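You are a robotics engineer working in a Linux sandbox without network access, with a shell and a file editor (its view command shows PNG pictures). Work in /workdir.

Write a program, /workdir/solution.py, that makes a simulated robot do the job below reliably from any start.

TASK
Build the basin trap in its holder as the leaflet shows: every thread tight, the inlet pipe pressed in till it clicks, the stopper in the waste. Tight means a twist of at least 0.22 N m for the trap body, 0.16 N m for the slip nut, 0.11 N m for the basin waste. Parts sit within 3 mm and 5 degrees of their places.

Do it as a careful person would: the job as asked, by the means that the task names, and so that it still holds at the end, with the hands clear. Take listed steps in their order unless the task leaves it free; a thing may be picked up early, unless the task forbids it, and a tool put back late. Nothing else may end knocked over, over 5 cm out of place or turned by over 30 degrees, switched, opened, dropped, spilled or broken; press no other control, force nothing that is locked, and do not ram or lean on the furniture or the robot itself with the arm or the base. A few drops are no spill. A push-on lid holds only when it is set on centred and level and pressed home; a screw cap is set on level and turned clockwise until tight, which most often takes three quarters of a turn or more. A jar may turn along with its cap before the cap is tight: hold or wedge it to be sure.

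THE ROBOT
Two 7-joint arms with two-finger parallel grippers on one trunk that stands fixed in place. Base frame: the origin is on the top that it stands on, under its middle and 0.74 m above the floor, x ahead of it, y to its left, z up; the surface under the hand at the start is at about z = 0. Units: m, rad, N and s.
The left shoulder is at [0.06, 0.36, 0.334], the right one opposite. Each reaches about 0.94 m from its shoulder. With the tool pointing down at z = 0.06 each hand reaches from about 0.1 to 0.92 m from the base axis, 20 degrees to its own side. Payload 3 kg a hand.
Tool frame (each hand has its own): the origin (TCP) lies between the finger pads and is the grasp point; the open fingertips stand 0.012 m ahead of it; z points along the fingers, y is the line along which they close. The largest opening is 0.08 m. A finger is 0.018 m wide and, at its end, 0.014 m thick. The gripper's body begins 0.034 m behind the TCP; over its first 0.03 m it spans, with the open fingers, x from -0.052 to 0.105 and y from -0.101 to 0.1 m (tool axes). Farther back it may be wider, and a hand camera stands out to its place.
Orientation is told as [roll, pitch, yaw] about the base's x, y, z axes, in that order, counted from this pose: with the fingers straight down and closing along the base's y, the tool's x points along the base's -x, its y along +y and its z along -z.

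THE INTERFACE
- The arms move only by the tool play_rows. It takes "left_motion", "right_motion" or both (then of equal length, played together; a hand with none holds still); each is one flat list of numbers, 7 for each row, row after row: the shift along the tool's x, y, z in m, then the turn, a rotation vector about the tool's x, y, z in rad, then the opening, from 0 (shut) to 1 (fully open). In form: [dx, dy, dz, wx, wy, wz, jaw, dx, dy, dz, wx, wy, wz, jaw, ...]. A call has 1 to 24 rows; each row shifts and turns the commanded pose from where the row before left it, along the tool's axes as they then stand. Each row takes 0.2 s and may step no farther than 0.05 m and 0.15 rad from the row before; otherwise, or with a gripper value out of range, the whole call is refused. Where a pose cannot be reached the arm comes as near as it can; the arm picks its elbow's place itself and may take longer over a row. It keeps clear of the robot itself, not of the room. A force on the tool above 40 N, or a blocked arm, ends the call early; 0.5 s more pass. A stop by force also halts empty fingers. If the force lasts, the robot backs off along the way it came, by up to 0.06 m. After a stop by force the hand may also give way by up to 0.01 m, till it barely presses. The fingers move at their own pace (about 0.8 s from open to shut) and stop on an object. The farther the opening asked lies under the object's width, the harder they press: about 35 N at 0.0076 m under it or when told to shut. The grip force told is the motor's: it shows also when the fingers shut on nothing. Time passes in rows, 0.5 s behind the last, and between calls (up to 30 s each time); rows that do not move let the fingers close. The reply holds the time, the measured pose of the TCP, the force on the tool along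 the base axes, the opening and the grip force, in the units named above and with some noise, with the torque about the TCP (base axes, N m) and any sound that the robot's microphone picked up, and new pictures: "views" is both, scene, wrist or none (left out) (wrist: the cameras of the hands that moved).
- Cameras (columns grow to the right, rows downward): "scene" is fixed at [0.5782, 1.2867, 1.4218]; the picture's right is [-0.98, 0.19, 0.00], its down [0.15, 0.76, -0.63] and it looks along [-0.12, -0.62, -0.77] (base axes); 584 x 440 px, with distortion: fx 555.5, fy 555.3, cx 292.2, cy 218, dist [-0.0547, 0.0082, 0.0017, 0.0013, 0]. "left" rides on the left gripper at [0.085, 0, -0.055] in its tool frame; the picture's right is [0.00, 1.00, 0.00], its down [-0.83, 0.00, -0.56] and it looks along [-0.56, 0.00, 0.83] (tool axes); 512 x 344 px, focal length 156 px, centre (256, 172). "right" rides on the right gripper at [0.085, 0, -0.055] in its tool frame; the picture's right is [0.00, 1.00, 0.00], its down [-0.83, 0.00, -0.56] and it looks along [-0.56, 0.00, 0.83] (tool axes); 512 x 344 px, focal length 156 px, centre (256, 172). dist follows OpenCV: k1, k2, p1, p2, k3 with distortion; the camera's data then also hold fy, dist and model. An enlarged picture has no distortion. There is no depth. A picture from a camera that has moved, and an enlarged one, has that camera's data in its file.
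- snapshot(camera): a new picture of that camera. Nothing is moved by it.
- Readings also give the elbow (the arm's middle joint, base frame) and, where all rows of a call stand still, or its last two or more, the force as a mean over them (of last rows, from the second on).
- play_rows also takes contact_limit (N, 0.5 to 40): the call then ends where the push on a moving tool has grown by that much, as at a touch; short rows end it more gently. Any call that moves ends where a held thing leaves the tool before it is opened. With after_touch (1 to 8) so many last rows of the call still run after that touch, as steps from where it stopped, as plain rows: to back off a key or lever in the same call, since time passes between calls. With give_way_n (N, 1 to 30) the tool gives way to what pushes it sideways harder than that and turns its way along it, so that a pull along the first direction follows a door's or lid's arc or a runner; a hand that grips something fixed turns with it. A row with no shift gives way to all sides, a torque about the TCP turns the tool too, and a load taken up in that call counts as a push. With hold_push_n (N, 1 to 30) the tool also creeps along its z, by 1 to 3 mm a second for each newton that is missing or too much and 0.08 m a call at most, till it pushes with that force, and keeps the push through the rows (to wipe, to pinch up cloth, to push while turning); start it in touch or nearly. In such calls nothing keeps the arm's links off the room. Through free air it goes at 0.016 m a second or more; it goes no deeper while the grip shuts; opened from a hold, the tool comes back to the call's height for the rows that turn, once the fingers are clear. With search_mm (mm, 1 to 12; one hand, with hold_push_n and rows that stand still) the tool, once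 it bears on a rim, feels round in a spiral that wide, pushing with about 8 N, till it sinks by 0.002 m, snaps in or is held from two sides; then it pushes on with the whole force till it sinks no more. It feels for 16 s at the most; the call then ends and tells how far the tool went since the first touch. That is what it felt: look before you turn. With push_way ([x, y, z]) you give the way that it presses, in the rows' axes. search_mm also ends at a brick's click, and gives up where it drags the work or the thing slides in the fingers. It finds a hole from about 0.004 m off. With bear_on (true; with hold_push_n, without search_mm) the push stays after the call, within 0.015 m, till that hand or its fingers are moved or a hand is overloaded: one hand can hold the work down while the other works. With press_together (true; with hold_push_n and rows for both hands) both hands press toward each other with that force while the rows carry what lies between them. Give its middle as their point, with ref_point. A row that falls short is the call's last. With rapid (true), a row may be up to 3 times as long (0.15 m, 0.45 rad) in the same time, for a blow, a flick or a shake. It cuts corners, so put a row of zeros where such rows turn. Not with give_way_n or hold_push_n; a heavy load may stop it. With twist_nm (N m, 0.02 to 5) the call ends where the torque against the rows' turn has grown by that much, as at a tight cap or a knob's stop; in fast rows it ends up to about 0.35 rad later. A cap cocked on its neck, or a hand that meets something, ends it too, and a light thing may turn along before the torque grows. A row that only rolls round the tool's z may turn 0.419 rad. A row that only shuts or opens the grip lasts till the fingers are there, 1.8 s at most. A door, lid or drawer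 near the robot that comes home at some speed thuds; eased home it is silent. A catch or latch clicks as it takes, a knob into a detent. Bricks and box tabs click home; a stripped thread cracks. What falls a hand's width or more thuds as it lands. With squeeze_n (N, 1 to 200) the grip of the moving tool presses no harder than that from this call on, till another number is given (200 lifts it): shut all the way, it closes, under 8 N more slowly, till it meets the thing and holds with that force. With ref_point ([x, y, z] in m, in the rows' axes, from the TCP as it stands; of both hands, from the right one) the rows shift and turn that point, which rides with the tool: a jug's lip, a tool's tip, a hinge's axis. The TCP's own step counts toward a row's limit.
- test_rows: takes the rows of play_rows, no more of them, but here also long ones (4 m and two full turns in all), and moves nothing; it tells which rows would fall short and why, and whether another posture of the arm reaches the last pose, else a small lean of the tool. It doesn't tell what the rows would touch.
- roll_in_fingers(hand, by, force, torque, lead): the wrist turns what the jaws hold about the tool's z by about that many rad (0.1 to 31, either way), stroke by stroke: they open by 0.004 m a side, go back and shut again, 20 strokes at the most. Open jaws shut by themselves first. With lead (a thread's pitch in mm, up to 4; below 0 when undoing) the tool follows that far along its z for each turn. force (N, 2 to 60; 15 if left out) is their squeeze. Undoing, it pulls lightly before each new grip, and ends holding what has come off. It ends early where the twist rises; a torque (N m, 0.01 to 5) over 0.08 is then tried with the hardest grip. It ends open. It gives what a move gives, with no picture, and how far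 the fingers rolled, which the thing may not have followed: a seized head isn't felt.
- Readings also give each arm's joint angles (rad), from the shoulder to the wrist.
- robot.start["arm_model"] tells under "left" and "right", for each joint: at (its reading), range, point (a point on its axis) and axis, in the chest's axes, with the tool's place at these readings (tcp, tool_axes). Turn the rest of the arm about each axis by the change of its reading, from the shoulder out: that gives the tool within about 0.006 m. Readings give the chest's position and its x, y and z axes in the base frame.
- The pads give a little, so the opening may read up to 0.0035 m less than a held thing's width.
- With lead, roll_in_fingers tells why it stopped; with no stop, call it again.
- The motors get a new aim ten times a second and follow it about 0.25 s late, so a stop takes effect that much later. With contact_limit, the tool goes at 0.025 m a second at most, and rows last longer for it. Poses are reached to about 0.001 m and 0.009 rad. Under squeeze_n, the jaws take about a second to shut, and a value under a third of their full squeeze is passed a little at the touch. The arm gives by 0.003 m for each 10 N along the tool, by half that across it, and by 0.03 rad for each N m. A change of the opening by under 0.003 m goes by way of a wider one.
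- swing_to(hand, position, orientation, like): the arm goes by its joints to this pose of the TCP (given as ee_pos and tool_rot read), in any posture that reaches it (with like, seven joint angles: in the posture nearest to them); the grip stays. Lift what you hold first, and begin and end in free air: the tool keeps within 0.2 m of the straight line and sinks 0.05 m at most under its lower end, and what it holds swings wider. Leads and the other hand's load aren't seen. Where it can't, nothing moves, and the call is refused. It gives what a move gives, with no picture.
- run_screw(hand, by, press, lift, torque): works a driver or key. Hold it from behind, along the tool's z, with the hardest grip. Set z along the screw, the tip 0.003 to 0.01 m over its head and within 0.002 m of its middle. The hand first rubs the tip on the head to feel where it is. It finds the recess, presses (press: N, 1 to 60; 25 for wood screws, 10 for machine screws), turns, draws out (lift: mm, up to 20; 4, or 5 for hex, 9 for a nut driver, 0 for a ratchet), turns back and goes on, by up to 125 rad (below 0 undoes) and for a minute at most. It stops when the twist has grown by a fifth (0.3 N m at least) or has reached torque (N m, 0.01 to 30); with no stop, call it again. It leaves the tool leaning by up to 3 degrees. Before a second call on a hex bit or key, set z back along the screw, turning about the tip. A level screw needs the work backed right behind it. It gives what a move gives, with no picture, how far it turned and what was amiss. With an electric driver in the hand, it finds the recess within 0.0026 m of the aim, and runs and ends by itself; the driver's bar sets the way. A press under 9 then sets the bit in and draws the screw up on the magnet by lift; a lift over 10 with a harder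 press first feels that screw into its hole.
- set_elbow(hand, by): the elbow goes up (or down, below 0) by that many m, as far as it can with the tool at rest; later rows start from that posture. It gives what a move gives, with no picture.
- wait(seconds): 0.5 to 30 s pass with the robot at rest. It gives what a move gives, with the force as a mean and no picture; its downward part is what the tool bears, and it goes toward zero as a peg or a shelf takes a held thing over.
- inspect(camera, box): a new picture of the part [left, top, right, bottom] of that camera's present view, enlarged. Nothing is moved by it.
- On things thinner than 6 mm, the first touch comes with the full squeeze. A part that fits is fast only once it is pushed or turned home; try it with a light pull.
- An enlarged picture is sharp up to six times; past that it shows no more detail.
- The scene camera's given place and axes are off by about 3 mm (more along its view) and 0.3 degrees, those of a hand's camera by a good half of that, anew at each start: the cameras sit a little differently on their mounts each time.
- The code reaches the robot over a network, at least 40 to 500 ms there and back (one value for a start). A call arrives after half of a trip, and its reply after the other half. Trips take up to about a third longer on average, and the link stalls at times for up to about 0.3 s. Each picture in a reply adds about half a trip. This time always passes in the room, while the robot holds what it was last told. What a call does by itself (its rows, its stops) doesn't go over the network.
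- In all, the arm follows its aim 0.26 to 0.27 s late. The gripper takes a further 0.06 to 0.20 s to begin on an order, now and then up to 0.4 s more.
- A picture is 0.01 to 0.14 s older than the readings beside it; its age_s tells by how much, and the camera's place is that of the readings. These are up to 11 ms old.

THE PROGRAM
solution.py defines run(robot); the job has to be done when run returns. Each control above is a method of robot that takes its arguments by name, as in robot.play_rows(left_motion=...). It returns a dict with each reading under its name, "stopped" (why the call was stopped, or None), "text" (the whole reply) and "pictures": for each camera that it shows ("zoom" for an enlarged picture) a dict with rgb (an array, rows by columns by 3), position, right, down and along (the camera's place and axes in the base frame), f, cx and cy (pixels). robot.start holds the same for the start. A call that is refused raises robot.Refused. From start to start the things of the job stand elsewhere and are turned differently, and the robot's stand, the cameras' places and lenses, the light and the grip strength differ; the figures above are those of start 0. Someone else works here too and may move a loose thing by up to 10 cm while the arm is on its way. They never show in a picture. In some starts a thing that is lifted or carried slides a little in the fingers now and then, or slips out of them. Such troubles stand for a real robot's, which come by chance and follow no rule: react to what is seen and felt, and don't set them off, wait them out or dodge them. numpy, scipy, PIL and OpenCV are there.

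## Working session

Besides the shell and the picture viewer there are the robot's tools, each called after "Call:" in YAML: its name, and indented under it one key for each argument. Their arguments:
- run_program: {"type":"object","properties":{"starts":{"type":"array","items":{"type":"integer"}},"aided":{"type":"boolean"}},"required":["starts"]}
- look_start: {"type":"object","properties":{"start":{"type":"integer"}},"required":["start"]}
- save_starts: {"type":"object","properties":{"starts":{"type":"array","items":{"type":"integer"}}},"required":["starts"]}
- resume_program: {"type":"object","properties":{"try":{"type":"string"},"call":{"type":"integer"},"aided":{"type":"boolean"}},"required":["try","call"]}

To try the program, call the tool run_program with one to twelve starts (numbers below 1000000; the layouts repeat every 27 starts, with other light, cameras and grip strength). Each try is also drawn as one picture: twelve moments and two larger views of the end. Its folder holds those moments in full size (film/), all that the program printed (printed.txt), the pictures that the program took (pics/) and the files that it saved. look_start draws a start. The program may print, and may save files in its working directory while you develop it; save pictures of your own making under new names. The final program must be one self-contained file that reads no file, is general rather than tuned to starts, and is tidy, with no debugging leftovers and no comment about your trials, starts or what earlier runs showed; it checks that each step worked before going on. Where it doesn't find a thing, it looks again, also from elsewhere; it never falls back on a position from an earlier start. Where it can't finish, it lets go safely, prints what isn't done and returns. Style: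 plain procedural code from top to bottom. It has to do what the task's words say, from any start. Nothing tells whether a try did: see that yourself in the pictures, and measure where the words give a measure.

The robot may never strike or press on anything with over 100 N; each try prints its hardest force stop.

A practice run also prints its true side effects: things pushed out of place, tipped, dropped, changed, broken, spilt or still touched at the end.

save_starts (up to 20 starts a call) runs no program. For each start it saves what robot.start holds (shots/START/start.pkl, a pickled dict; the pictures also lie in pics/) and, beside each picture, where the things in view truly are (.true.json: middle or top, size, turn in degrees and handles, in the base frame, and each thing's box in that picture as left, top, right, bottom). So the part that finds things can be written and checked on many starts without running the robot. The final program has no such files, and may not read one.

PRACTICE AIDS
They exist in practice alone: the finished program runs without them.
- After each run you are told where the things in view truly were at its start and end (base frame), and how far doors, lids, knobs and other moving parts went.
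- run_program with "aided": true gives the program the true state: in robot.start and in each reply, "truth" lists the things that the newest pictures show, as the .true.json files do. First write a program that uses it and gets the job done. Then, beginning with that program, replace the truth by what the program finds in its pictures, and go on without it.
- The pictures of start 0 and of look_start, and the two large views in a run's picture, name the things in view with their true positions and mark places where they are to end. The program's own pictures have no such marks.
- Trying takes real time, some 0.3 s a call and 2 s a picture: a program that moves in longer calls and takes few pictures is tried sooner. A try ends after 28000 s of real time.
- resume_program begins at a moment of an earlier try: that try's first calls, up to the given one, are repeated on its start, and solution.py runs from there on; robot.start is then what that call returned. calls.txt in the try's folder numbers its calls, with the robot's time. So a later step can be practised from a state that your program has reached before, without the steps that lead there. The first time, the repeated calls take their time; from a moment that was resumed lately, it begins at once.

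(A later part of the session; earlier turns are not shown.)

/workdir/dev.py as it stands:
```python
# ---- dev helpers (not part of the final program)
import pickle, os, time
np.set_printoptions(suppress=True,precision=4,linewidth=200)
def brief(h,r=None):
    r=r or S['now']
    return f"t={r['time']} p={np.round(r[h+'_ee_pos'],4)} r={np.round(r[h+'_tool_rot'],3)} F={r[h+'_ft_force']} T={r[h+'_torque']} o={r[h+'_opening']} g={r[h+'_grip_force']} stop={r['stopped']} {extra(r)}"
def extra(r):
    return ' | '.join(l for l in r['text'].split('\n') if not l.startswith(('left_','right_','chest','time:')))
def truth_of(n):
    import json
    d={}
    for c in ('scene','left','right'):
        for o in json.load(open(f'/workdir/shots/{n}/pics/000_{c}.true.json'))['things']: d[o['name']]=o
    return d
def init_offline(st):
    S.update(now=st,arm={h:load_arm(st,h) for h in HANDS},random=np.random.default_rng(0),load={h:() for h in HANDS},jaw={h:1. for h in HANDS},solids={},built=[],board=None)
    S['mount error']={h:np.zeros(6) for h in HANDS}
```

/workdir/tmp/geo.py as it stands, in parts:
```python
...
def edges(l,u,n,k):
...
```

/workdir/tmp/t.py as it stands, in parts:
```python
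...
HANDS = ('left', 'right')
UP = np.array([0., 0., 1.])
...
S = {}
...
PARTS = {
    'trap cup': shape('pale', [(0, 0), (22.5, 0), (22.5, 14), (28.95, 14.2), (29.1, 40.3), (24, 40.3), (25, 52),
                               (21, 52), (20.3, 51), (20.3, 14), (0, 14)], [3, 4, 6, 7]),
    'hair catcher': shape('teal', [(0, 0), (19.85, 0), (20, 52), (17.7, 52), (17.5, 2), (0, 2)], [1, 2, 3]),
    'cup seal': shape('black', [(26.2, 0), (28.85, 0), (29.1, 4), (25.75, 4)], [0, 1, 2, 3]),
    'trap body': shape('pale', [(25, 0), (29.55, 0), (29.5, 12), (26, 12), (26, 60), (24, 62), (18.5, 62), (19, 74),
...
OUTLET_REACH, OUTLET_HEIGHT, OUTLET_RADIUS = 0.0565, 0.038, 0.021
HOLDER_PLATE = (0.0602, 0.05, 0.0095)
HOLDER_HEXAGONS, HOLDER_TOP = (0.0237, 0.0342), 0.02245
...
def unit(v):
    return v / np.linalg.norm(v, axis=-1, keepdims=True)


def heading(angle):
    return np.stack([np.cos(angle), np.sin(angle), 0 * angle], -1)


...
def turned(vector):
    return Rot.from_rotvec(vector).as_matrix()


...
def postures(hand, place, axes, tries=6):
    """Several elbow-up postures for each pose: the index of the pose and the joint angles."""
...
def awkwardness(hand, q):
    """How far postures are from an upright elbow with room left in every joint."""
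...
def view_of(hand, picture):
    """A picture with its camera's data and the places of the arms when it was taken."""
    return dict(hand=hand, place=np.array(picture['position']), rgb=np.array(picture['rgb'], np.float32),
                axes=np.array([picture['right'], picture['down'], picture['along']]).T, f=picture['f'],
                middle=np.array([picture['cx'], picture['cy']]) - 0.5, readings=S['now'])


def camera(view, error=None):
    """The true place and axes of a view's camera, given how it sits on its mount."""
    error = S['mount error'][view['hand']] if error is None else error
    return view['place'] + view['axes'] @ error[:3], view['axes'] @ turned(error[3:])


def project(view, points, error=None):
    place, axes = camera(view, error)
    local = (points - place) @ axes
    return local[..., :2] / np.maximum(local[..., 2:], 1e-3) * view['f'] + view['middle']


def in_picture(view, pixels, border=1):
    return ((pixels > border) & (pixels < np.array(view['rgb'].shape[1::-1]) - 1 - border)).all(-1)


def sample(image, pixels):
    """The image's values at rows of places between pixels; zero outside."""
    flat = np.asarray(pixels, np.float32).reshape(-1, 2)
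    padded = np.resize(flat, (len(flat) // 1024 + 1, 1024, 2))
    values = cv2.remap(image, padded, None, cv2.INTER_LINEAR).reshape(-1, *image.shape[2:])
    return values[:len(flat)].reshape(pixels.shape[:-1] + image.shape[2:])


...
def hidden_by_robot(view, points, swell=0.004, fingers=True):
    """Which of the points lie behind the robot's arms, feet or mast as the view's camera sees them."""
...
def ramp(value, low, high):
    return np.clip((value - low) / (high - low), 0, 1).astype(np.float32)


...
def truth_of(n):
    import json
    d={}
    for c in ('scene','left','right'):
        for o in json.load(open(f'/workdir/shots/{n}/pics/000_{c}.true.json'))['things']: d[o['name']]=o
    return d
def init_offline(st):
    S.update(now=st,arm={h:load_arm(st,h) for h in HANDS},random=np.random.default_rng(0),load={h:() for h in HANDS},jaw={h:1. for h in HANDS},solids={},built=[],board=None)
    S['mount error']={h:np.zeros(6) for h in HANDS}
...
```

```bash
cd /workdir && cat exhead.py; echo ------; cat tmp/geo.py; echo -----; cat tmp/geo2.py; echo ----; cat tmp/f1.py; echo; cat ex3.py
```

```text
def obstacles():
    return [(n,(t['centre'][0],t['centre'][1],max(t['size'][:2])/2,t['foot_top_z'][1])) for n,t in S['T'].items() if 'leaf' not in n and 'board' not in n]
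def leaflet_planes(c,yaw):
    ex=heading(np.array(yaw)); ey=np.cross(UP,ex); n=unit(np.array(-ey*0.265+UP*0.15))
    return np.array([[*ex,ex@c+.21],[*-ex,-ex@c+.21],[*ey,ey@c+.1],[*UP,.265],[*n,n@(c-ey*.0965)]])
def cam(h):
    p,R=pose(h); a=np.radians(34.17)
    return dict(position=p+R@[0.085,0,-0.055],right=R@[0,1,0],down=R@[-np.cos(a),0,-np.sin(a)],along=R@[-np.sin(a),0,np.cos(a)],f=156.2,cx=256,cy=172)
def proj(c,P):
    d=np.asarray(P)-c['position']; z=d@c['along']
    return np.stack([d@c['right']/z*c['f']+c['cx'],d@c['down']/z*c['f']+c['cy']],-1)
LOG=[]
def zoom(h,P,rad,tag):
    c=cam(h); u=proj(c,P); z=(np.array(P)-c['position'])@c['along']
    W,H=512,344
    hh=min(max(rad/z*c['f'],H/12),H/2); ww=hh*W/H
    x=np.clip(u[0],ww,W-ww); y=np.clip(u[1],hh,H-hh)
    pic=S['robot'].inspect(camera=h,box=[int(x-ww),int(y-hh),int(x+ww),int(y+hh)])['pictures']['zoom']
    LOG.append(dict(tag=tag,hand=h,pic=pic,pose={k:pose(k) for k in HANDS},opening=S['now']['right_opening']))
    pickle.dump(LOG,open('log.pkl','wb'))
def goto(h,P,Rs,skip=()):
    i,q=postures(h,P,Rs,8)
    if len(q)==0: return False
    c=clearance(h,q,0.08,S['load'][h],skip); cost=awkwardness(h,q)+40*np.maximum(0.03-c,0)
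    k=np.argmin(cost)
    if c[k]<0.005: return False
    t=S['now']['time']; travel(h,q[k]); print('  swing',round(S['now']['time']-t,1),'dq',np.abs(joints(h)-q[k]).max(),'dp',pose(h)[0]-P,'gap',round(c[k],3))
    return True
------
import numpy as np, pickle, cv2
from scipy.ndimage import map_coordinates
from scipy.optimize import least_squares
from scipy.spatial.transform import Rotation as Rot
from PIL import Image, ImageDraw
np.set_printoptions(suppress=True,precision=2,linewidth=200)
def corr(l,e):
    c=l['pic']; A=np.array([c['right'],c['down'],c['along']]).T
    return dict(p=c['position']+A@e[:3]/1000,A=A@Rot.from_rotvec(e[3:]/1000).as_matrix(),f=c['f'],c=np.array([c['cx'],c['cy']])-0.5)
def proj(c,P):
    d=(P-c['p'])@c['A']; return d[...,:2]/d[...,2:]*c['f']+c['c']
def edges(l,u,n,k):
    if 'im' not in l: l['im']=cv2.GaussianBlur(np.sqrt(l['pic']['rgb'].astype('f4')+4),(0,0),0.9)
    s=np.arange(-k-1,k+1.01,0.5); pts=(u[:,None]+s[:,None]*n[:,None]).astype('f4'); t=np.stack([-n[:,1],n[:,0]],1)[:,None].astype('f4')
    pr=sum(cv2.remap(l['im'],(pts+a*t)[...,0],(pts+a*t)[...,1],cv2.INTER_LINEAR,borderMode=cv2.BORDER_REPLICATE) for a in (-1.5,0,1.5))/3
    g=np.linalg.norm(pr[:,2:]-pr[:,:-2],axis=2); s=s[1:-1]
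    w=g*np.exp(-.5*(s/k)**2); pk=(g[:,1:-1]>=g[:,2:])&(g[:,1:-1]>=g[:,:-2]); i=np.argmax(w[:,1:-1]*pk,1)+1; r=np.arange(len(u))
    a,b,c=g[r,i-1],g[r,i],g[r,i+1]
    off=s[i]+0.25*np.clip((a-c)/(a-2*b+c-1e-9),-1,1)
    H,W=l['im'].shape[:2]
    ok=(u[:,0]>3)&(u[:,1]>3)&(u[:,0]<W-4)&(u[:,1]<H-4)&pk[r,i-1]
    return off,np.where(ok,np.minimum(b/0.4,1)*(b>0.08),0)
-----
from geo import *
import sys
which=sys.argv[1]
PROF={
'trap cup':[(0,0),(22,0),(22,12),(29,12),(29,40),(23.5,40),(24.5,51),(23.5,52),(21,52),(20.3,51),(20.3,14),(0,14)],
'dip pipe':[(13,0),(16,0),(16,90),(19.5,90),(19.5,92),(16,92),(16,110),(13.7,110)],
'slip nut':[(20,0),(24,0),(24,22.5),(22.5,24),(16.3,24),(16.3,20),(20,20)],
'inlet pipe':[(10,0),(13,0),(13,15),(16,15),(16,30),(25,30),(25,47),(24,48),(21.5,48),(20.8,47),(20.8,33),(10,33)],
'trap body':[(25,0),(29.5,0),(29.5,12),(25.5,12),(25.5,60),(23.5,62),(18.5,62),(19.5,73),(18.5,74),(16.3,74),(16.3,60),(22,60)],
'neck seal':[(16.3,18),(19.5,18),(19.5,24),(16.3,24)],
'waste washer':[(14,18),(20.4,18),(20.4,22),(14,22)],
'cup seal':[(25,18),(28.8,18),(28.8,22),(25,22)],
'basin waste':[(17,0),(20.5,0),(20.5,29),(29,29),(29,35),(27,37),(17,37)],
'hair catcher':[(0,0),(20,0),(20,52),(17,52),(17,2),(0,2)],
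}
USE={'trap cup':[3,4,7,8],'dip pipe':[1,4,6,7],'slip nut':[1,2,4,5],'inlet pipe':[1,5,7,8,11],'trap body':[1,8,9],'neck seal':[0,1,2,3],'waste washer':[0,1,2,3],'cup seal':[0,1,2,3],'basin waste':[1,3,4,6],'hair catcher':[1,2,3]}
if which=='9':
    L=pickle.load(open('/workdir/runs/005_start9/log.pkl','rb'))
    pos={'trap cup':(197,65),'dip pipe':(325,-125),'slip nut':(456,-71),'inlet pipe':(453,-199),'trap body':(481-13.5*.174,302-13.5*.985),'neck seal':(319,246),'waste washer':(330,177),'cup seal':(306,320),'holder':(339.5,49.5)}
    e0=np.array([-2.5,0.5,0,0,0,0.])
else:
    L=pickle.load(open('/workdir/runs/006_start10/log.pkl','rb'))
    pos={'basin waste':(438,84),'hair catcher':(282,339)}; e0=np.zeros(6)
L=[l for l in L if l['tag'] in pos]
X={'e%d'%i:e0[i] for i in range(6)}; SIG={'e%d'%i:3 for i in range(6)}
for n,p in pos.items():
    X[n+' x'],X[n+' y']=p; SIG[n+' x']=SIG[n+' y']=3
    for i in USE.get(n,[]):
        X[f'{n} r{i}'],X[f'{n} z{i}']=PROF[n][i]; SIG[f'{n} r{i}']=1; SIG[f'{n} z{i}']=0.05 if PROF[n][i][1] in (0,18,max(z for r,z in PROF[n])) else 1.5
H=dict(yaw=90,ai=23.2,ao=33.2,zt=22,a=60,b=50,zp=10); X.update(H); SIG.update({k:2 for k in H})
keys=list(X); x0=np.array([X[k] for k in keys],float); sig=np.array([SIG[k] for k in keys])
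A=np.linspace(0,2*np.pi,90,endpoint=False); C=np.stack([np.cos(A),np.sin(A),0*A],1); Tn=np.stack([-np.sin(A),np.cos(A),0*A],1)
def model(n,X):
    c=np.array([X[n+' x'],X[n+' y'],0])
    if n=='holder':
        P=[];T=[]; R=Rot.from_euler('z',X['yaw'],degrees=True).as_matrix()
        polys=[[(a/np.cos(np.pi/6)*np.cos(t),a/np.cos(np.pi/6)*np.sin(t),X['zt']) for t in np.radians(np.arange(30,391,60))] for a in (X['ai'],X['ao'])]
        polys.append([(sx*X['a'],sy*X['b'],X['zp']) for sx,sy in ((1,1),(-1,1),(-1,-1),(1,-1),(1,1))])
        for po in polys:
            po=np.array(po)
            for a,b in zip(po[:-1],po[1:]):
                for s in np.linspace(.1,.9,14): P.append(R@(a+s*(b-a))+c); T.append(R@(b-a)/np.linalg.norm(b-a))
        return np.array(P)/1000,np.array(T)
    return np.vstack([c+C*X[f'{n} r{i}']+[0,0,X[f'{n} z{i}']] for i in USE[n]])/1000,np.tile(Tn,(len(USE[n]),1))
def visible(n,X,P,cp):
    if n=='holder': return np.ones(len(P),bool)
    pr=np.array(PROF[n],float)
    for i in USE[n]: pr[i]=X[f'{n} r{i}'],X[f'{n} z{i}']
    m=np.zeros((500,160),'u1'); cv2.fillPoly(m,[np.round(pr*4).astype('i4')],1); m=cv2.erode(m,np.ones((3,3),'u1'))
    d=cp-P; d/=np.linalg.norm(d,axis=1)[:,None]
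    Q=(P[:,None]*1000+np.arange(1.5,120,0.5)[:,None]*d[:,None])-[X[n+' x'],X[n+' y'],0]
    return ~m[np.clip(Q[...,2]*4+.5,0,499).astype(int),np.clip(np.hypot(Q[...,0],Q[...,1])*4+.5,0,159).astype(int)].any(1)
x=x0.copy()
for it,k in enumerate((10,8,6,5,4,3,3,2.5,2.5,2,2)):
    X=dict(zip(keys,x)); obs=[]
    for l in L:
        c=corr(l,x[:6]); P,T=model(l['tag'],X); u=proj(c,P); t=proj(c,P+T*1e-4)-u; t/=np.linalg.norm(t,axis=1)[:,None]; nn=np.stack([-t[:,1],t[:,0]],1)
        off,w=edges(l,u,nn,k); w=w*visible(l['tag'],X,P,c['p']); obs.append((u+nn*off[:,None],nn,w,u))
    def res(x):
        X=dict(zip(keys,x)); M={n:model(n,X)[0] for n in pos}
        return np.concatenate([((proj(corr(l,x[:6]),M[l['tag']])-o[0])*o[1]).sum(1)*o[2] for l,o in zip(L,obs)])
    s=sig.copy()
    if it<3: s[[i for i,kk in enumerate(keys) if kk.split(' ')[-1][0] in 'rz' and kk[-1].isdigit()]]=0.01
    r0=res(x); J=np.stack([(res(x+np.eye(len(x))[i]*1e-2)-r0)/1e-2 for i in range(len(x))],1); dx=0*x
    for _ in range(6):
        r=r0+J@dx; w=1/(1+(r/(k/4))**2)/9
        dx=np.linalg.solve(J.T@(J*w[:,None])+np.diag(1/s**2),-J.T@(w*r0)-(x-x0)/s**2)
    x=x+dx
print('rms',np.sqrt(np.mean(r[r!=0]**2)),'e',x[:6]); X=dict(zip(keys,x))
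for n in pos:
    print(n,np.array([X[n+' x'],X[n+' y']]),[(i,round(float(X[f'{n} r{i}']),2),round(float(X[f'{n} z{i}']),2)) for i in USE.get(n,[])])
print({k:round(float(X[k]),2) for k in H})
out=[]
for n in pos:
    j=[j for j,l in enumerate(L) if l['tag']==n][1]; im=np.clip(L[j]['pic']['rgb']*1.4,0,255).astype('u1').copy()
    for u,w in zip(obs[j][3],obs[j][2]):
        if w>0 and 0<u[0]<511 and 0<u[1]<343: im[int(u[1]+.5),int(u[0]+.5)]=(255,0,0) if w>.5 else (255,255,0)
    out.append(im[:,60:460])
while len(out)%3: out.append(0*out[0])
Image.fromarray(np.vstack([np.hstack(out[i:i+3]) for i in range(0,len(out),3)])).save(f'geo{which}.png')
----
import glob,sys
from PIL import Image
ims=[]
for s in (0,1,6,12,15,17):
    init_offline(pickle.load(open(f'/workdir/shots/{s}/start.pkl','rb'))); T=truth_of(s)
    o,S['now']=pickle.load(open(glob.glob(f'/workdir/runs/007_start{s}/survey.pkl')[0],'rb'))
    t0=time.time()
    charts=[table_map([view_of(h,p) for hh,k,p in o if hh==h]) for h in HANDS]; t1=time.time()
    S['solids']['leaflet'],sc=find_leaflet(charts); L=T['trap leaflet']; pl=S['solids']['leaflet']; c=np.array(L['centre'])*[1,1,0]
    print(s,'leaflet',round(sc,2),'yaw err',round(np.degrees(wrap(np.arctan2(pl[0,1],pl[0,0])-np.radians(L['yaw']))),1),'dx',round(pl[0,3]-.21-pl[0,:3]@c,3),'dy',round(pl[2,3]-.0965-pl[2,:3]@c,3),end=' '); t2=time.time()
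    for c in charts: mask_solids(c)
    S['holder'],sc=find_slab(charts,'pale',HOLDER_PLATE); S['board'],sb=find_slab(charts,'wood',BOARD); w=find_wall(charts)[0]; t3=time.time()
    print('holder',S['holder'],round(sc,2),'board',round(sb,2),round(np.degrees(wrap(S['board'][2]-np.radians(T['cup seal']['yaw']),np.pi)),1),'wall',round(w[:2]@S['holder'][:2]-w[3],3))
    for n in PARTS:
        cs=outline_candidates(charts,n); t=T.get(n); 
        if t is None: continue
        c=np.array(t['centre'])-(n=='trap body')*0.0135*heading(np.radians(t['yaw']))
        d=[np.linalg.norm(f[:2]-c[:2]) for f,sc in cs]
        if not d or d[0]>0.005 or cs[0][1]<0.6 or (len(cs)>1 and cs[1][1]>cs[0][1]-.2): print('   ',n,' '.join(f'{sc:.2f}@{dd*1000:.0f}' for (f,sc),dd in zip(cs,d)))
    print('   time',np.diff([t0,t1,t2,t3,time.time()]))
    if s in (1,17):
        for c in charts:
            im=np.dstack([c['pale']+c['red']+c['wood']*.6,c['pale']+c['teal']+c['wood']*.3+c['black']*.5,c['pale']+c['table']*.4+c['blue']+c['black']*.5])*(0.3+0.7*c['seen'][...,None])
            ims.append((np.clip(im,0,1)*255).astype('u1')[150:850,80:530])
Image.fromarray(np.hstack(ims)).save('/workdir/tmp/a.png')


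def park(h,az): return np.array([-az if h=='left' else az,-0.15,0,2.3,0,0.99,-0.8])
def run(robot):
    S.update(robot=robot,now=robot.start,arm={h:load_arm(robot.start,h) for h in HANDS},random=np.random.default_rng(0),load={h:() for h in HANDS},jaw={h:1. for h in HANDS})
    T=S['T']=truth_of(10); L=T['trap leaflet']
    n=heading(np.radians(-45.))
    S['solids']={'leaflet':leaflet_planes(np.array([*L['centre'][:2],0]),np.radians(L['yaw'])),'wall':np.array([[*-n,-n@[.33,.14,0]-.46]])}
    travel('left',park('left',2.3))
    c=robot.start['pictures']['scene']
    for n,t in T.items():
        if 'leaf' in n: continue
        u=proj(c,np.array(t['centre'])); w=49
        x=np.clip(u[0],w,584-w); y=u[1]
        pic=robot.inspect(camera='scene',box=[int(x-w),int(y-37),int(x+w),int(y+37)])['pictures']['zoom']
        LOG.append(dict(tag=n+' scene',hand='scene',pic=pic))
    h='right'
    for n in ('basin waste','hair catcher'):
        t=T[n]; c=np.array(t['centre']); top=t['foot_top_z'][1]
        for y in (0.8,2.3,3.8):
            try:
                if goto(h,np.array([c[0],c[1],top+0.045]),tool_axes(y)):
                    play(h,np.zeros((2,6))); zoom(h,c+[0,0,0.005],0.04,n)
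            except Trouble as e: print(n,y,e)
    for P0,y,d in (([.2,.1,.2],-0.9,[-.14,.26,-.15]),([.2,.1,.2],2.2,[-.14,.26,-.15]),([.2,.1,.2],0.7,[-.14,.26,-.15]),([.3,0.02,.06],0,[-.3,0,0]),([.3,0.02,.06],3.14,[-.3,0,0]),([.3,0.02,.06],1.57,[-.3,0,0]),([.3,0.02,.25],1.57,[-.4,0,0])):
        T0=S['T']; 
        R=tool_axes(y); P0=np.array(P0); Ph=P0.copy(); Ph[2]=max(Ph[2],0.2)
        if not goto(h,Ph,R): print('no',P0); continue
        d=np.array(d); N=22
        rows=[*(R.T@(P0-Ph)),0,0,0,1.]+[*(R.T@d/N),0,0,0,1.]*N
        r=robot.test_rows(right_motion=[float(v) for v in rows]); print(P0,y,r['text'][:400])
        q=joints(h); g=[]
        for k in range(N+1):
            q,ok=inverse(h,P0+d*k/N,R,q); S['T']={}; g.append(clearance(h,q,0.08)[0] if ok[0] else np.nan); S['T']=T0
        print('  mine (row 1..)',np.round(np.array(g)*1000))
    travel('right',park('right',-0.1)*[1,1,1,1.15,1,1,1]-[0,.3,0,0,0,0,0])
    h='left'
    for n in ('waste stopper','slip nut'):
        t=T[n]; c=np.array(t['centre']); top=t['foot_top_z'][1]
        for y in (-1.3,-2.8,0.2):
            try:
                if goto(h,np.array([c[0],c[1],top+0.045]),tool_axes(y)):
                    play(h,np.zeros((2,6))); zoom(h,c+[0,0,0.005],0.04,n)
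            except Trouble as e: print(n,y,e)
```

View /workdir/start0/pics/000_scene.png

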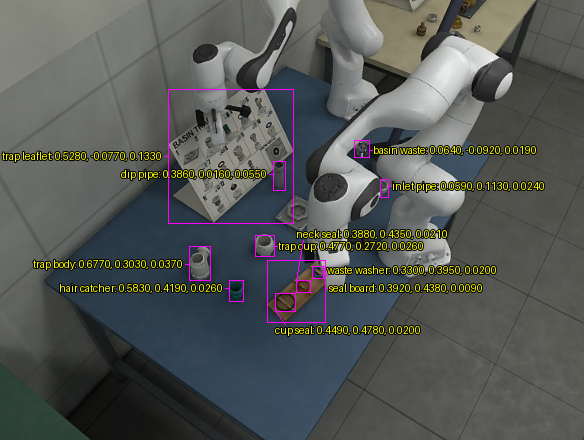

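```bash
cd /workdir && python3 - <<'E'
import json
for n in (9,):
    d={}
    for c in ('scene','left','right'):
        for o in json.load(open(f'/workdir/shots/{n}/pics/000_{c}.true.json'))['things']: d[o['name']]=o
    for k,o in d.items(): print(k,{a:b for a,b in o.items() if a not in('name','box')})
E
cat runs/005_start9/calls.txt | head -20; cat ex2.py | tail -40
```

```text
trap cup {'centre': [0.197, 0.065, 0.026], 'size': [0.058, 0.058, 0.052], 'yaw': -43.0, 'tilt': 0, 'foot_top_z': [0.0, 0.052]}
hair catcher {'centre': [0.34, 0.501, 0.026], 'size': [0.04, 0.04, 0.052], 'yaw': -18.0, 'tilt': 0, 'foot_top_z': [0.0, 0.052]}
cup seal {'centre': [0.306, 0.32, 0.02], 'size': [0.058, 0.058, 0.004], 'yaw': -80.0, 'tilt': 0, 'foot_top_z': [0.018, 0.022]}
dip pipe {'centre': [0.325, -0.125, 0.055], 'size': [0.039, 0.039, 0.11], 'yaw': -84.0, 'tilt': 0, 'foot_top_z': [0.0, 0.11]}
neck seal {'centre': [0.319, 0.246, 0.021], 'size': [0.039, 0.039, 0.006], 'yaw': -80.0, 'tilt': 0, 'foot_top_z': [0.018, 0.024]}
waste washer {'centre': [0.33, 0.177, 0.02], 'size': [0.041, 0.041, 0.004], 'yaw': -80.0, 'tilt': 0, 'foot_top_z': [0.018, 0.022]}
waste stopper {'centre': [0.164, 0.227, 0.014], 'size': [0.042, 0.042, 0.027], 'yaw': 78.0, 'tilt': 0, 'foot_top_z': [0.0, 0.027]}
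trap body {'centre': [0.481, 0.302, 0.037], 'size': [0.086, 0.059, 0.074], 'yaw': 80.0, 'tilt': 0, 'foot_top_z': [0.0, 0.074]}
slip nut {'centre': [0.456, -0.071, 0.012], 'size': [0.05, 0.05, 0.023], 'yaw': 53.0, 'tilt': 0, 'foot_top_z': [0.0, 0.023]}
inlet pipe {'centre': [0.453, -0.199, 0.024], 'size': [0.05, 0.05, 0.048], 'yaw': -72.0, 'tilt': 0, 'foot_top_z': [0.0, 0.048]}
basin waste {'centre': [0.173, -0.106, 0.019], 'size': [0.058, 0.058, 0.037], 'yaw': -32.0, 'tilt': 0, 'foot_top_z': [0.0, 0.037]}
trap leaflet {'centre': [0.627, -0.031, 0.133], 'size': [0.42, 0.193, 0.265], 'yaw': -97.0, 'tilt': 0, 'foot_top_z': [0.0, 0.265]}
seal board {'centre': [0.318, 0.25, 0.009], 'size': [0.22, 0.076, 0.018], 'yaw': -80.0, 'tilt': 0, 'foot_top_z': [0.0, 0.018]}
1 1.4 s swing_to
2 3.0 s swing_to
3 4.3 s swing_to
4 5.7 s swing_to
5 6.7 s play_rows
6 6.9 s inspect
7 8.8 s swing_to
8 10.7 s swing_to
9 11.8 s play_rows
10 11.9 s inspect
11 14.9 s swing_to
12 17.7 s swing_to
13 18.8 s play_rows
14 18.9 s inspect
15 22.0 s swing_to
16 24.9 s swing_to
17 27.7 s swing_to
18 28.8 s play_rows
19 28.9 s inspect
20 32.0 s swing_to
    h='right'
    for y in (0.8,2.3,-0.7,3.8):
        if goto(h,np.array([*HOLDER,0.07]),tool_axes(y)):
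            play(h,np.zeros((2,6))); zoom(h,[*HOLDER,0.01],0.065,'holder')
    for n in NAMES:
        t=T[n]; c=np.array(t['centre']); top=t['foot_top_z'][1]
        if n=='trap body': c=c-0.0135*heading(np.radians(t['yaw']))
        for y in (0.8,2.3,-0.7,3.8):
            try:
                if goto(h,np.array([c[0],c[1],top+0.045]),tool_axes(y)):
                    play(h,np.zeros((2,6))); zoom(h,c+[0,0,0.005],0.04,n)
            except Trouble as e: print(n,y,e)
    goto('right',np.array([.42,-.05,.33]),tool_axes(np.pi/2))
    goto('left',np.array([.42,.13,.30]),tool_axes(-np.pi/2,-np.pi/4))
    zoom('left',np.array([.42,-.05,.38]),0.1,'hand')
    for n in NAMES:
        t=T[n]; c=np.array(t['centre']); top=t['foot_top_z'][1]
        if n=='trap body': c=c-0.0135*heading(np.radians(t['yaw']))
        yaws=np.arange(0,6.28,0.3)
        if n in ('cup seal','neck seal','waste washer'): yaws=np.radians(t['yaw'])+np.array([-1,1])*np.pi/2
        if n=='trap body': yaws=np.radians(t['yaw'])+np.array([0,np.pi])
        try:
            goto('left',np.array([.3,.62,.35]),tool_axes(0.8))
            P=np.array([c[0],c[1],top+0.002])
            i,q=postures(h,P,tool_axes(yaws),8)
            cost=awkwardness(h,q)+100*np.maximum(0.02-clearance(h,q,0.08,(),(n,)),0); k=np.argmin(cost); R=tool_axes(yaws[i[k]])
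            q2,ok=inverse(h,P+[0,0,0.06],R,q[k]); travel(h,q2[0])
            glide(h,P+[0,0,0.02],R); glide(h,P,R,contact_limit=10); print(n,brief(h))
            set_opening(h,0,squeeze_n=25); print(n,brief(h))
            zoom(h,P-[0,0,0.01],0.04,n+' gripped')
            shift(h,[0,0,0.08]); S['load'][h]=[[0,0,z,0.03] for z in np.arange(0,top,0.02)]; S['T']=dict(T); del S['T'][n]
            goto('right',np.array([.42,-.05,.33]),tool_axes(np.pi/2))
            goto('left',np.array([.42,.13,.30]),tool_axes(-np.pi/2,-np.pi/4))
            play(h,np.zeros((2,6)))
            zoom('left',np.array([.42,-.05,.33-t['size'][2]/2]),max(0.035,t['size'][2]*.6),n+' side'); print(n,brief(h))
            goto('left',np.array([.3,.62,.35]),tool_axes(0.8))
            q2,ok=inverse(h,P+[0,0,0.08],R,q[k]); travel(h,q2[0])
            glide(h,P+[0,0,0.01],R); glide(h,P-[0,0,0.002],R,contact_limit=4,stride=0.003); print(n,brief(h))
            set_opening(h,0.08); shift(h,[0,0,0.06]); S['load'][h]=(); S['T']=T
        except Trouble as e: print(n,e); return
```

View /workdir/tmp/geo9.png

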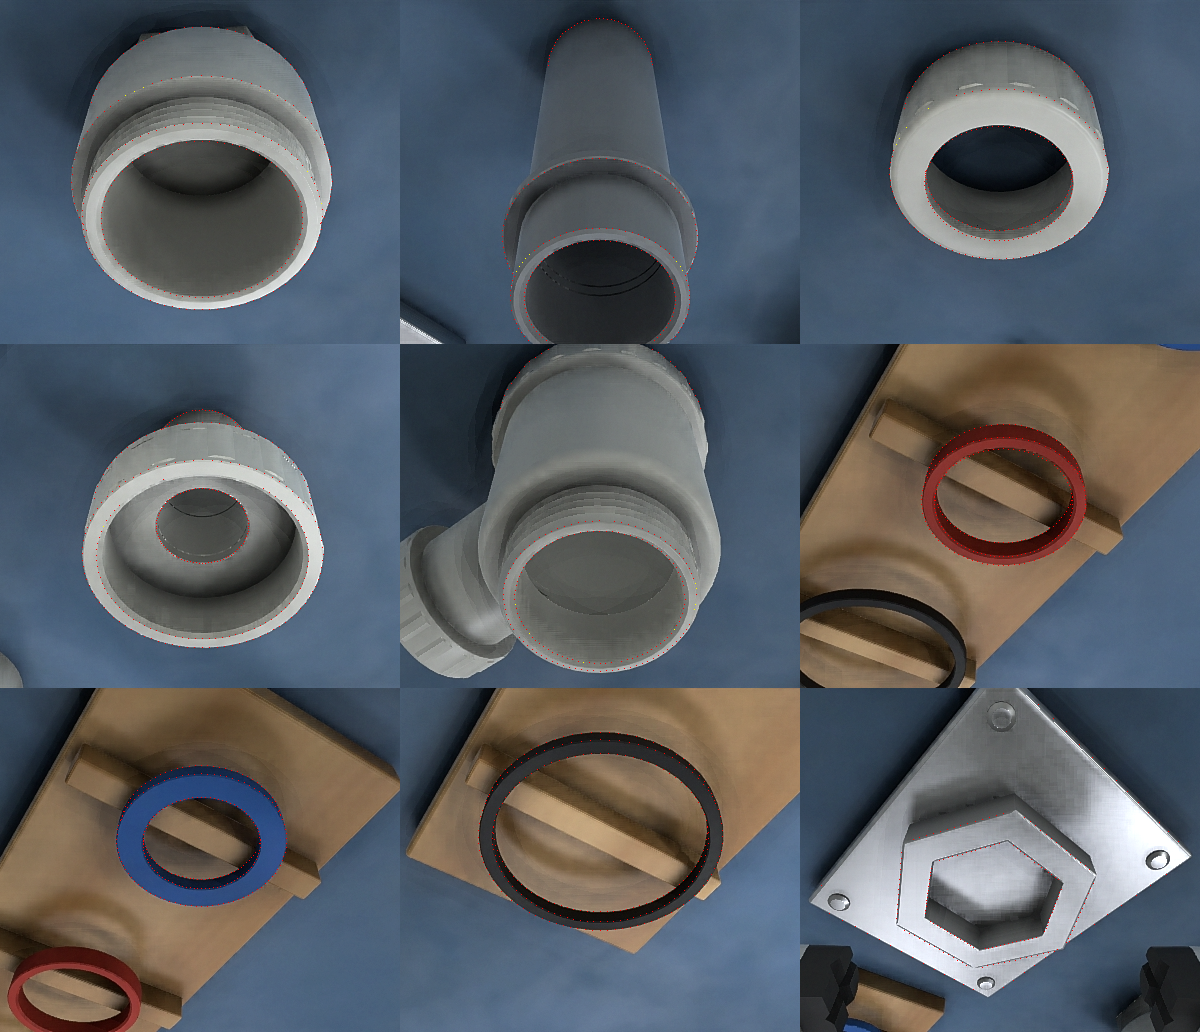

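```bash
cd /workdir && cat > src/45_fit.py <<'E'

# ---------------------------------------------------------------- measuring by edges

def edge_field(view, blur=0.0):
    """Products of the picture's slopes, from which follows how sharp an edge is in any direction."""
    if 'field' not in view:
        smooth = cv2.GaussianBlur(np.sqrt(view['rgb'] + 4), (0, 0), 0.9)
        across, down = cv2.Sobel(smooth, -1, 1, 0, ksize=1), cv2.Sobel(smooth, -1, 0, 1, ksize=1)
        view['field'] = np.dstack([(a * b).sum(-1) for a, b in ((across, across), (across, down), (down, down))])
    return cv2.GaussianBlur(view['field'], (0, 0), blur) if blur else view['field']


def sharpness(field, pixels, normals):
    """How much more the picture changes along the normals than across them."""
    xx, xy, yy = np.moveaxis(sample(field, pixels), -1, 0)
    x, y = normals[..., 0], normals[..., 1]
    return np.sqrt(np.maximum((xx - yy) * (x * x - y * y) + 4 * xy * x * y, 0))


def hidden_by_part(name, points, eye):
    """Which points lie behind a part; the points and the eye are given in the part's frame."""
    part = PARTS[name]
    if 'section' not in part:
        section = cv2.fillPoly(np.zeros((480, 140), np.uint8), [np.int32(np.round(part['outline'] * 4000)) + 1], 1)
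        part['section'] = cv2.erode(np.column_stack([section[:, 1], section[:, 1:]]), np.ones((3, 3), np.uint8))
    rays = points[:, None] + np.arange(0.0015, 0.15, 0.0008)[:, None] * unit(eye - points)[:, None]
    hidden = sample(part['section'], np.dstack([np.hypot(rays[..., 0], rays[..., 1]), rays[..., 2]]) * 4000 + 1) > 0
    if name == 'trap body':
        hidden |= ((rays[..., 0] > 0.027) & (rays[..., 0] < OUTLET_REACH)
                   & (np.hypot(rays[..., 1], rays[..., 2] - OUTLET_HEIGHT) < OUTLET_RADIUS))
    return hidden.any(1)


def part_lines(name, eye):
    """Points on the rims and the contour of a part that an eye in the part's frame sees, with their directions."""
    outline, around = PARTS[name]['outline'], heading(np.linspace(0, 2 * np.pi, 72, endpoint=False))
    points = [radius * around + height * UP for radius, height in PARTS[name]['rims']]
    directions = [np.cross(UP, around)] * len(points)
    distance, bearing = np.hypot(*eye[:2]), np.arctan2(eye[1], eye[0])
    for low, high in zip(outline, outline[1:]):
        if high[1] - low[1] > 0.012 and abs(high[0] - low[0]) < 0.0004 and distance > 1.3 * low[0]:
            wall = np.linspace(low, high, int((high[1] - low[1]) / 0.003))[1:-1]
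            for side in (1, -1):
                points.append(wall[:, :1] * heading(bearing + side * np.arccos(low[0] / distance)) + wall[:, 1:] * UP)
                directions.append(np.tile(UP, (len(wall), 1)))
    points, directions = np.vstack(points), np.vstack(directions)
    seen = ~hidden_by_part(name, points, eye)
    return points[seen], directions[seen]


def holder_lines():
    """Points on the upper edges of the holder's socket and plate, with their directions."""
    corners = heading(np.radians(np.arange(30, 391, 60))) / np.cos(np.pi / 6)
    rings = [corners * apothem + HOLDER_TOP * UP for apothem in HOLDER_HEXAGONS]
    rings.append(np.array([(1, 1, 1), (-1, 1, 1), (-1, -1, 1), (1, -1, 1), (1, 1, 1)]) * HOLDER_PLATE)
    sides = [(a, b) for ring in rings for a, b in zip(ring, ring[1:])]
    return (np.vstack([np.linspace(a, b, 16)[1:-1] for a, b in sides]),
            np.vstack([np.tile(unit(b - a), (14, 1)) for a, b in sides]))


def seen_lines(view, name, foot, axes):
    """The points of a thing's lines that nothing hides in a view, in its own frame, and their normals there."""
    eye = camera(view)[0]
    local, directions = holder_lines() if name == 'holder' else part_lines(name, (eye - foot) @ axes)
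    points = foot + local @ axes.T
    pixels = project(view, points)
    seen = in_picture(view, pixels, 3) & ~hidden_by_robot(view, points, 0.0)
    for other, thing in S['things'].items():
        if other != name and np.linalg.norm(thing['foot'][:2] - foot[:2]) < 0.12:
            seen &= ~hidden_by_part(other, (points - thing['foot']) @ thing['axes'],
                                    (eye - thing['foot']) @ thing['axes'])
    along = unit(project(view, points + 1e-4 * directions @ axes.T) - pixels)
    return local[seen], (along[:, ::-1] * [-1, 1])[seen]


def seek(views, name, foot, axes, reach):
    """The place within reach along the base axes at which a thing's lines lie best on edges, and how well."""
    lines = [seen_lines(view, name, foot, axes) for view in views]
    step = max(np.linalg.norm(reach) / 16, 0.0005)
    offsets = np.stack(np.meshgrid(*[np.arange(-int(r / step), int(r / step) + 1) * step for r in reach]), -1)
    feet = foot + offsets.reshape(-1, 3)
    scores = np.zeros(len(feet))
    for view, (local, normals) in zip(views, lines):
        blur = 0.3 * step * view['f'] / np.linalg.norm(foot - view['place'])
        pixels = project(view, feet[:, None] + local[::2] @ axes.T)
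        scores += np.tanh(sharpness(edge_field(view, blur), pixels, normals[::2]) / 0.5).sum(1)
    return feet[scores.argmax()], scores.max() / max(sum(len(local[::2]) for local, _ in lines), 20)


def nearest_edges(view, pixels, normals, reach):
    """How far along the normals the best near edge lies from each pixel, and how much to trust it."""
    offsets, rows = np.arange(-reach - 0.5, reach + 0.6, 0.5), np.arange(len(pixels))
    sharp = sharpness(edge_field(view, 0.6), pixels[:, None] + offsets[:, None] * normals[:, None], normals[:, None])
    peaks = (sharp[:, 1:-1] >= sharp[:, 2:]) & (sharp[:, 1:-1] >= sharp[:, :-2])
    best = np.argmax(peaks * sharp[:, 1:-1] * np.exp(-0.5 * (offsets[1:-1] / reach) ** 2), 1)
    window = np.clip(best[:, None] + 1 + np.arange(-4, 5), 0, len(offsets) - 1)
    top = sharp[rows, best + 1]
    mass = np.maximum(sharp[rows[:, None], window] - 0.75 * top[:, None], 0) + 1e-9
    return (mass * offsets[window]).sum(1) / mass.sum(1), peaks[rows, best] * ramp(top, 0.08, 0.5)


def fit(views, name, foot, axes, spread, reaches=(6, 4, 3, 3)):
    """Adjust a thing's place, its turn and the camera's mount, each trusted as far as spread, to the views' edges.

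    Gives the foot, the axes, the mount's error and the share of the thing's lines that edges bear out.
    """
    error, spread = S['mount error'][views[0]['hand']], np.pad(spread, (0, 12 - len(spread)))
    free, change = np.eye(12)[spread > 0], np.zeros(12)

    def pixels(change, view, local):
        return project(view, foot + change[:3] + local @ (turned(change[3:6]) @ axes).T, error + change[6:])

    for reach in reaches:
        slopes, offsets, trust = [], [], []
        for view in views:
            local, normals = seen_lines(view, name, foot + change[:3], turned(change[3:6]) @ axes)
            here = pixels(change, view, local)
            offset, weight = nearest_edges(view, here, normals, reach)
            slopes.append([((pixels(change + 1e-6 * one, view, local) - here) * normals).sum(1) / 1e-6 for one in free])
            offsets.append(offset)
            trust.append(weight)
        slopes, offsets, trust = np.hstack(slopes).T, np.hstack(offsets), np.hstack(trust)
        step, stiffness = np.zeros(len(free)), (free @ spread) ** -2.0
        for _ in range(6):
            weight = trust / (1 + ((offsets - slopes @ step) / (reach / 4)) ** 2) / 9
            step = np.linalg.solve(slopes.T @ (slopes * weight[:, None]) + np.diag(stiffness),
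                                   slopes.T @ (weight * offsets) - stiffness * (free @ change))
        change = change + step @ free
    borne_out = (np.sqrt(trust) * (np.abs(offsets - slopes @ step) < 1.5)).sum() / max(len(trust), 40)
    return foot + change[:3], turned(change[3:6]) @ axes, error + change[6:], borne_out
E
python3 - <<'E'
import re
p='/workdir/dev.py'; s=open(p).read()
print(s[-420:])
E
cat > tmp/f3.py <<'E'
init_offline(pickle.load(open('/workdir/shots/9/start.pkl','rb'))); T=truth_of(9); S['things']={}
L=pickle.load(open('/workdir/runs/005_start9/log.pkl','rb'))
def V(l):
    rd={}
    for h in HANDS:
        p,R=l['pose'][h]; i,q=postures(h,p,R,8); rd[h+'_joint angles']=q[np.argmin(awkwardness(h,q))]; rd[h+'_opening']=l['opening']
    S['now']=rd; return view_of(l['hand'],l['pic'])
S['mount error']={h:np.zeros(6) for h in HANDS}
vs=[V(l) for l in L if l['tag']=='holder']
for use in (vs,vs[:3],vs[1:],vs[:2],[vs[0],vs[3]]):
    t0=time.time(); S['mount error']['right']=np.zeros(6)
    f,R=np.array([.343,.047,0]),turned(UP*1.59)
    f,R,e,q=fit(use,'holder',f,R,[.004,.004,0,0,0,.03]+[.003]*3+[.004]*3,(24,16,10,6,4,3,3)); print(f*1000,e*1000,round(q,2),round(time.time()-t0,2))
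S['mount error']['right']=fit(vs,'holder',f,R,[.004,.004,0,0,0,.03]+[.003]*3+[.004]*3,(24,16,10,6,4,3,3))[2]
for n in PARTS:
    for l in L:
        if l['tag']!=n: continue
        v=V(l); t=T[n]; c=np.array([*t['centre'][:2],t['foot_top_z'][0]])-(n=='trap body')*0.0135*heading(np.radians(t['yaw'])); R=turned(UP*np.radians(t['yaw']))
        t0=time.time(); f,sc=seek([v],n,c+[.004,-.003,0],R,(.008,.008,0))
        f1,_,_,q=fit([v],n,f,R,[.003,.003]); t1=time.time()-t0
        f2,R2,_,q2=fit([v],n,f,R,[.003,.003,.003,.05,.05])
        oth={m:fit([v],m,seek([v],m,c,R,(.008,.008,0))[0],R,[.003,.003])[3] for m in PARTS if m!=n and PARTS[m]['colour']==PARTS[n]['colour']}
        print(n,round(sc,2),np.round((f1-c)[:2]*1000,2),round(q,2),'free',np.round((f2-f1)*1000,2),np.round(R2[:2,2],3),round(t1,2),'others',round(max(oth.values(),default=0),2))
E
cat src/*.py dev.py tmp/f3.py > tmp/t.py; python3 tmp/t.py
```

```text
 json
    d={}
    for c in ('scene','left','right'):
        for o in json.load(open(f'/workdir/shots/{n}/pics/000_{c}.true.json'))['things']: d[o['name']]=o
    return d
def init_offline(st):
    S.update(now=st,arm={h:load_arm(st,h) for h in HANDS},random=np.random.default_rng(0),load={h:() for h in HANDS},jaw={h:1. for h in HANDS},solids={},built=[],board=None)
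    S['mount error']={h:np.zeros(6) for h in HANDS}

[340.5703  50.0699   0.    ] [-0.3833  1.8913 -2.4215  0.9034 -1.5037 -1.3652] 0.88 0.83
[340.5421  50.0385   0.    ] [-0.4312  1.8993 -2.3549  1.2644 -1.2305 -1.2169] 0.93 0.38
[340.5724  50.0281   0.    ] [-0.4635  1.8112 -2.4653 -0.0078 -0.8713 -0.9262] 0.87 0.37
[340.6742  50.0368   0.    ] [-0.6101  1.8639 -2.3574  0.8776 -0.7874 -0.8747] 0.9 0.27
[340.7237  50.1577   0.    ] [-0.6405  1.8976 -2.0753  0.383  -0.0318 -0.3985] 0.88 0.24
trap cup 0.97 [-0.09 -0.13] 0.96 free [ 0.33  0.36 -0.2 ] [-0.005 -0.006] 0.25 others 0.34
trap cup 0.93 [0.24 0.01] 0.95 free [-0.22  0.22 -0.02] [ 0.004 -0.004] 0.21 others 0.4
trap cup 0.95 [0.08 0.08] 0.97 free [ 0.36 -0.18 -0.16] [-0.006  0.002] 0.17 others 0.33
trap cup 0.94 [0.14 0.12] 0.9 free [-0.38 -0.32 -0.33] [0.004 0.004] 0.2 others 0.41
cup seal 0.98 [ 0.76 -0.28] 0.93 free [-0.06 -0.06  0.14] [-0.    -0.005] 0.22 others 0.29
cup seal 0.99 [ 0.41 -0.48] 0.96 free [ 0.09 -0.1   0.21] [ 0.    -0.001] 0.15 others 0.26
trap body 0.71 [0.36 0.67] 0.65 free [0.03 0.09 0.82] [-0.006 -0.007] 0.17 others 0.34
trap body 0.83 [0.13 0.89] 0.76 free [ 0.23 -0.14  0.67] [-0.    -0.002] 0.19 others 0.4
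trap body 0.73 [0.38 0.4 ] 0.62 free [0.14 0.04 0.48] [-0.006  0.002] 0.19 others 0.33
trap body 0.81 [0.23 0.42] 0.62 free [ 0.17 -0.26  0.09] [-0.002  0.004] 0.22 others 0.46
dip pipe 0.94 [ 0.92 -0.13] 0.92 free [0.23 0.41 0.02] [-0.002 -0.004] 0.2 others 0.32
dip pipe 0.84 [ 1.   -0.31] 0.87 free [-0.4   0.42 -0.35] [ 0.002 -0.003] 0.22 others 0.33
dip pipe 0.93 [ 1.22 -0.26] 0.92 free [ 0.37 -0.13  0.07] [-0.004  0.001] 0.18 others 0.32
dip pipe 0.88 [ 1.37 -0.34] 0.91 free [-0.34 -0.39 -0.5 ] [0.001 0.002] 0.2 others 0.3
neck seal 0.97 [ 0.28 -0.46] 0.95 free [-0.07 -0.07  0.16] [-0.003 -0.005] 0.2 others 0
neck seal 0.98 [ 0.04 -0.68] 0.94 free [ 0.02 -0.02  0.03] [ 0.001 -0.002] 0.19 others 0
neck seal 0.98 [ 0.25 -0.29] 0.94 free [-0.08  0.07  0.16] [-0.005  0.001] 0.19 others 0
neck seal 0.98 [-0.19 -0.69] 0.88 free [0.2  0.16 0.29] [-0. -0.] 0.19 others 0
slip nut 0.97 [0.77 0.4 ] 0.88 free [0.08 0.1  0.18] [-0.01  -0.012] 0.19 others 0.25
slip nut 0.98 [0.66 0.34] 0.89 free [-0.19  0.19 -0.15] [ 0.01 -0.01] 0.14 others 0.32
slip nut 0.98 [0.79 0.39] 0.82 free [ 0.29 -0.21 -0.24] [-0.012  0.008] 0.12 others 0.3
slip nut 0.97 [0.9  0.32] 0.88 free [-0.41 -0.28 -0.42] [0.012 0.007] 0.13 others 0.24
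inlet pipe 0.93 [1.1  0.22] 0.83 free [-0.2  -0.17  0.49] [-0.001 -0.002] 0.14 others 0.3
inlet pipe 0.98 [ 0.84 -0.28] 0.86 free [ 0.18 -0.08  0.08] [-0.004  0.001] 0.15 others 0.32
inlet pipe 0.89 [ 1.07 -0.44] 0.84 free [-0.06  0.18  0.29] [-0.002 -0.001] 0.14 others 0.31
inlet pipe 0.98 [ 0.55 -0.35] 0.86 free [0.43 0.27 0.26] [-0.009 -0.006] 0.15 others 0.29
waste washer 0.99 [ 1.01 -0.49] 0.98 free [-0.26 -0.26  0.48] [ 0.001 -0.002] 0.12 others 0
waste washer 1.0 [ 0.38 -0.34] 0.97 free [ 0.25 -0.26  0.44] [-0.005  0.004] 0.13 others 0
waste washer 1.0 [ 0.55 -0.56] 0.99 free [-0.18  0.15  0.29] [-0.    -0.004] 0.13 others 0
waste washer 1.0 [ 0.5  -0.86] 1.0 free [0.34 0.26 0.52] [-0.006 -0.003] 0.12 others 0
```

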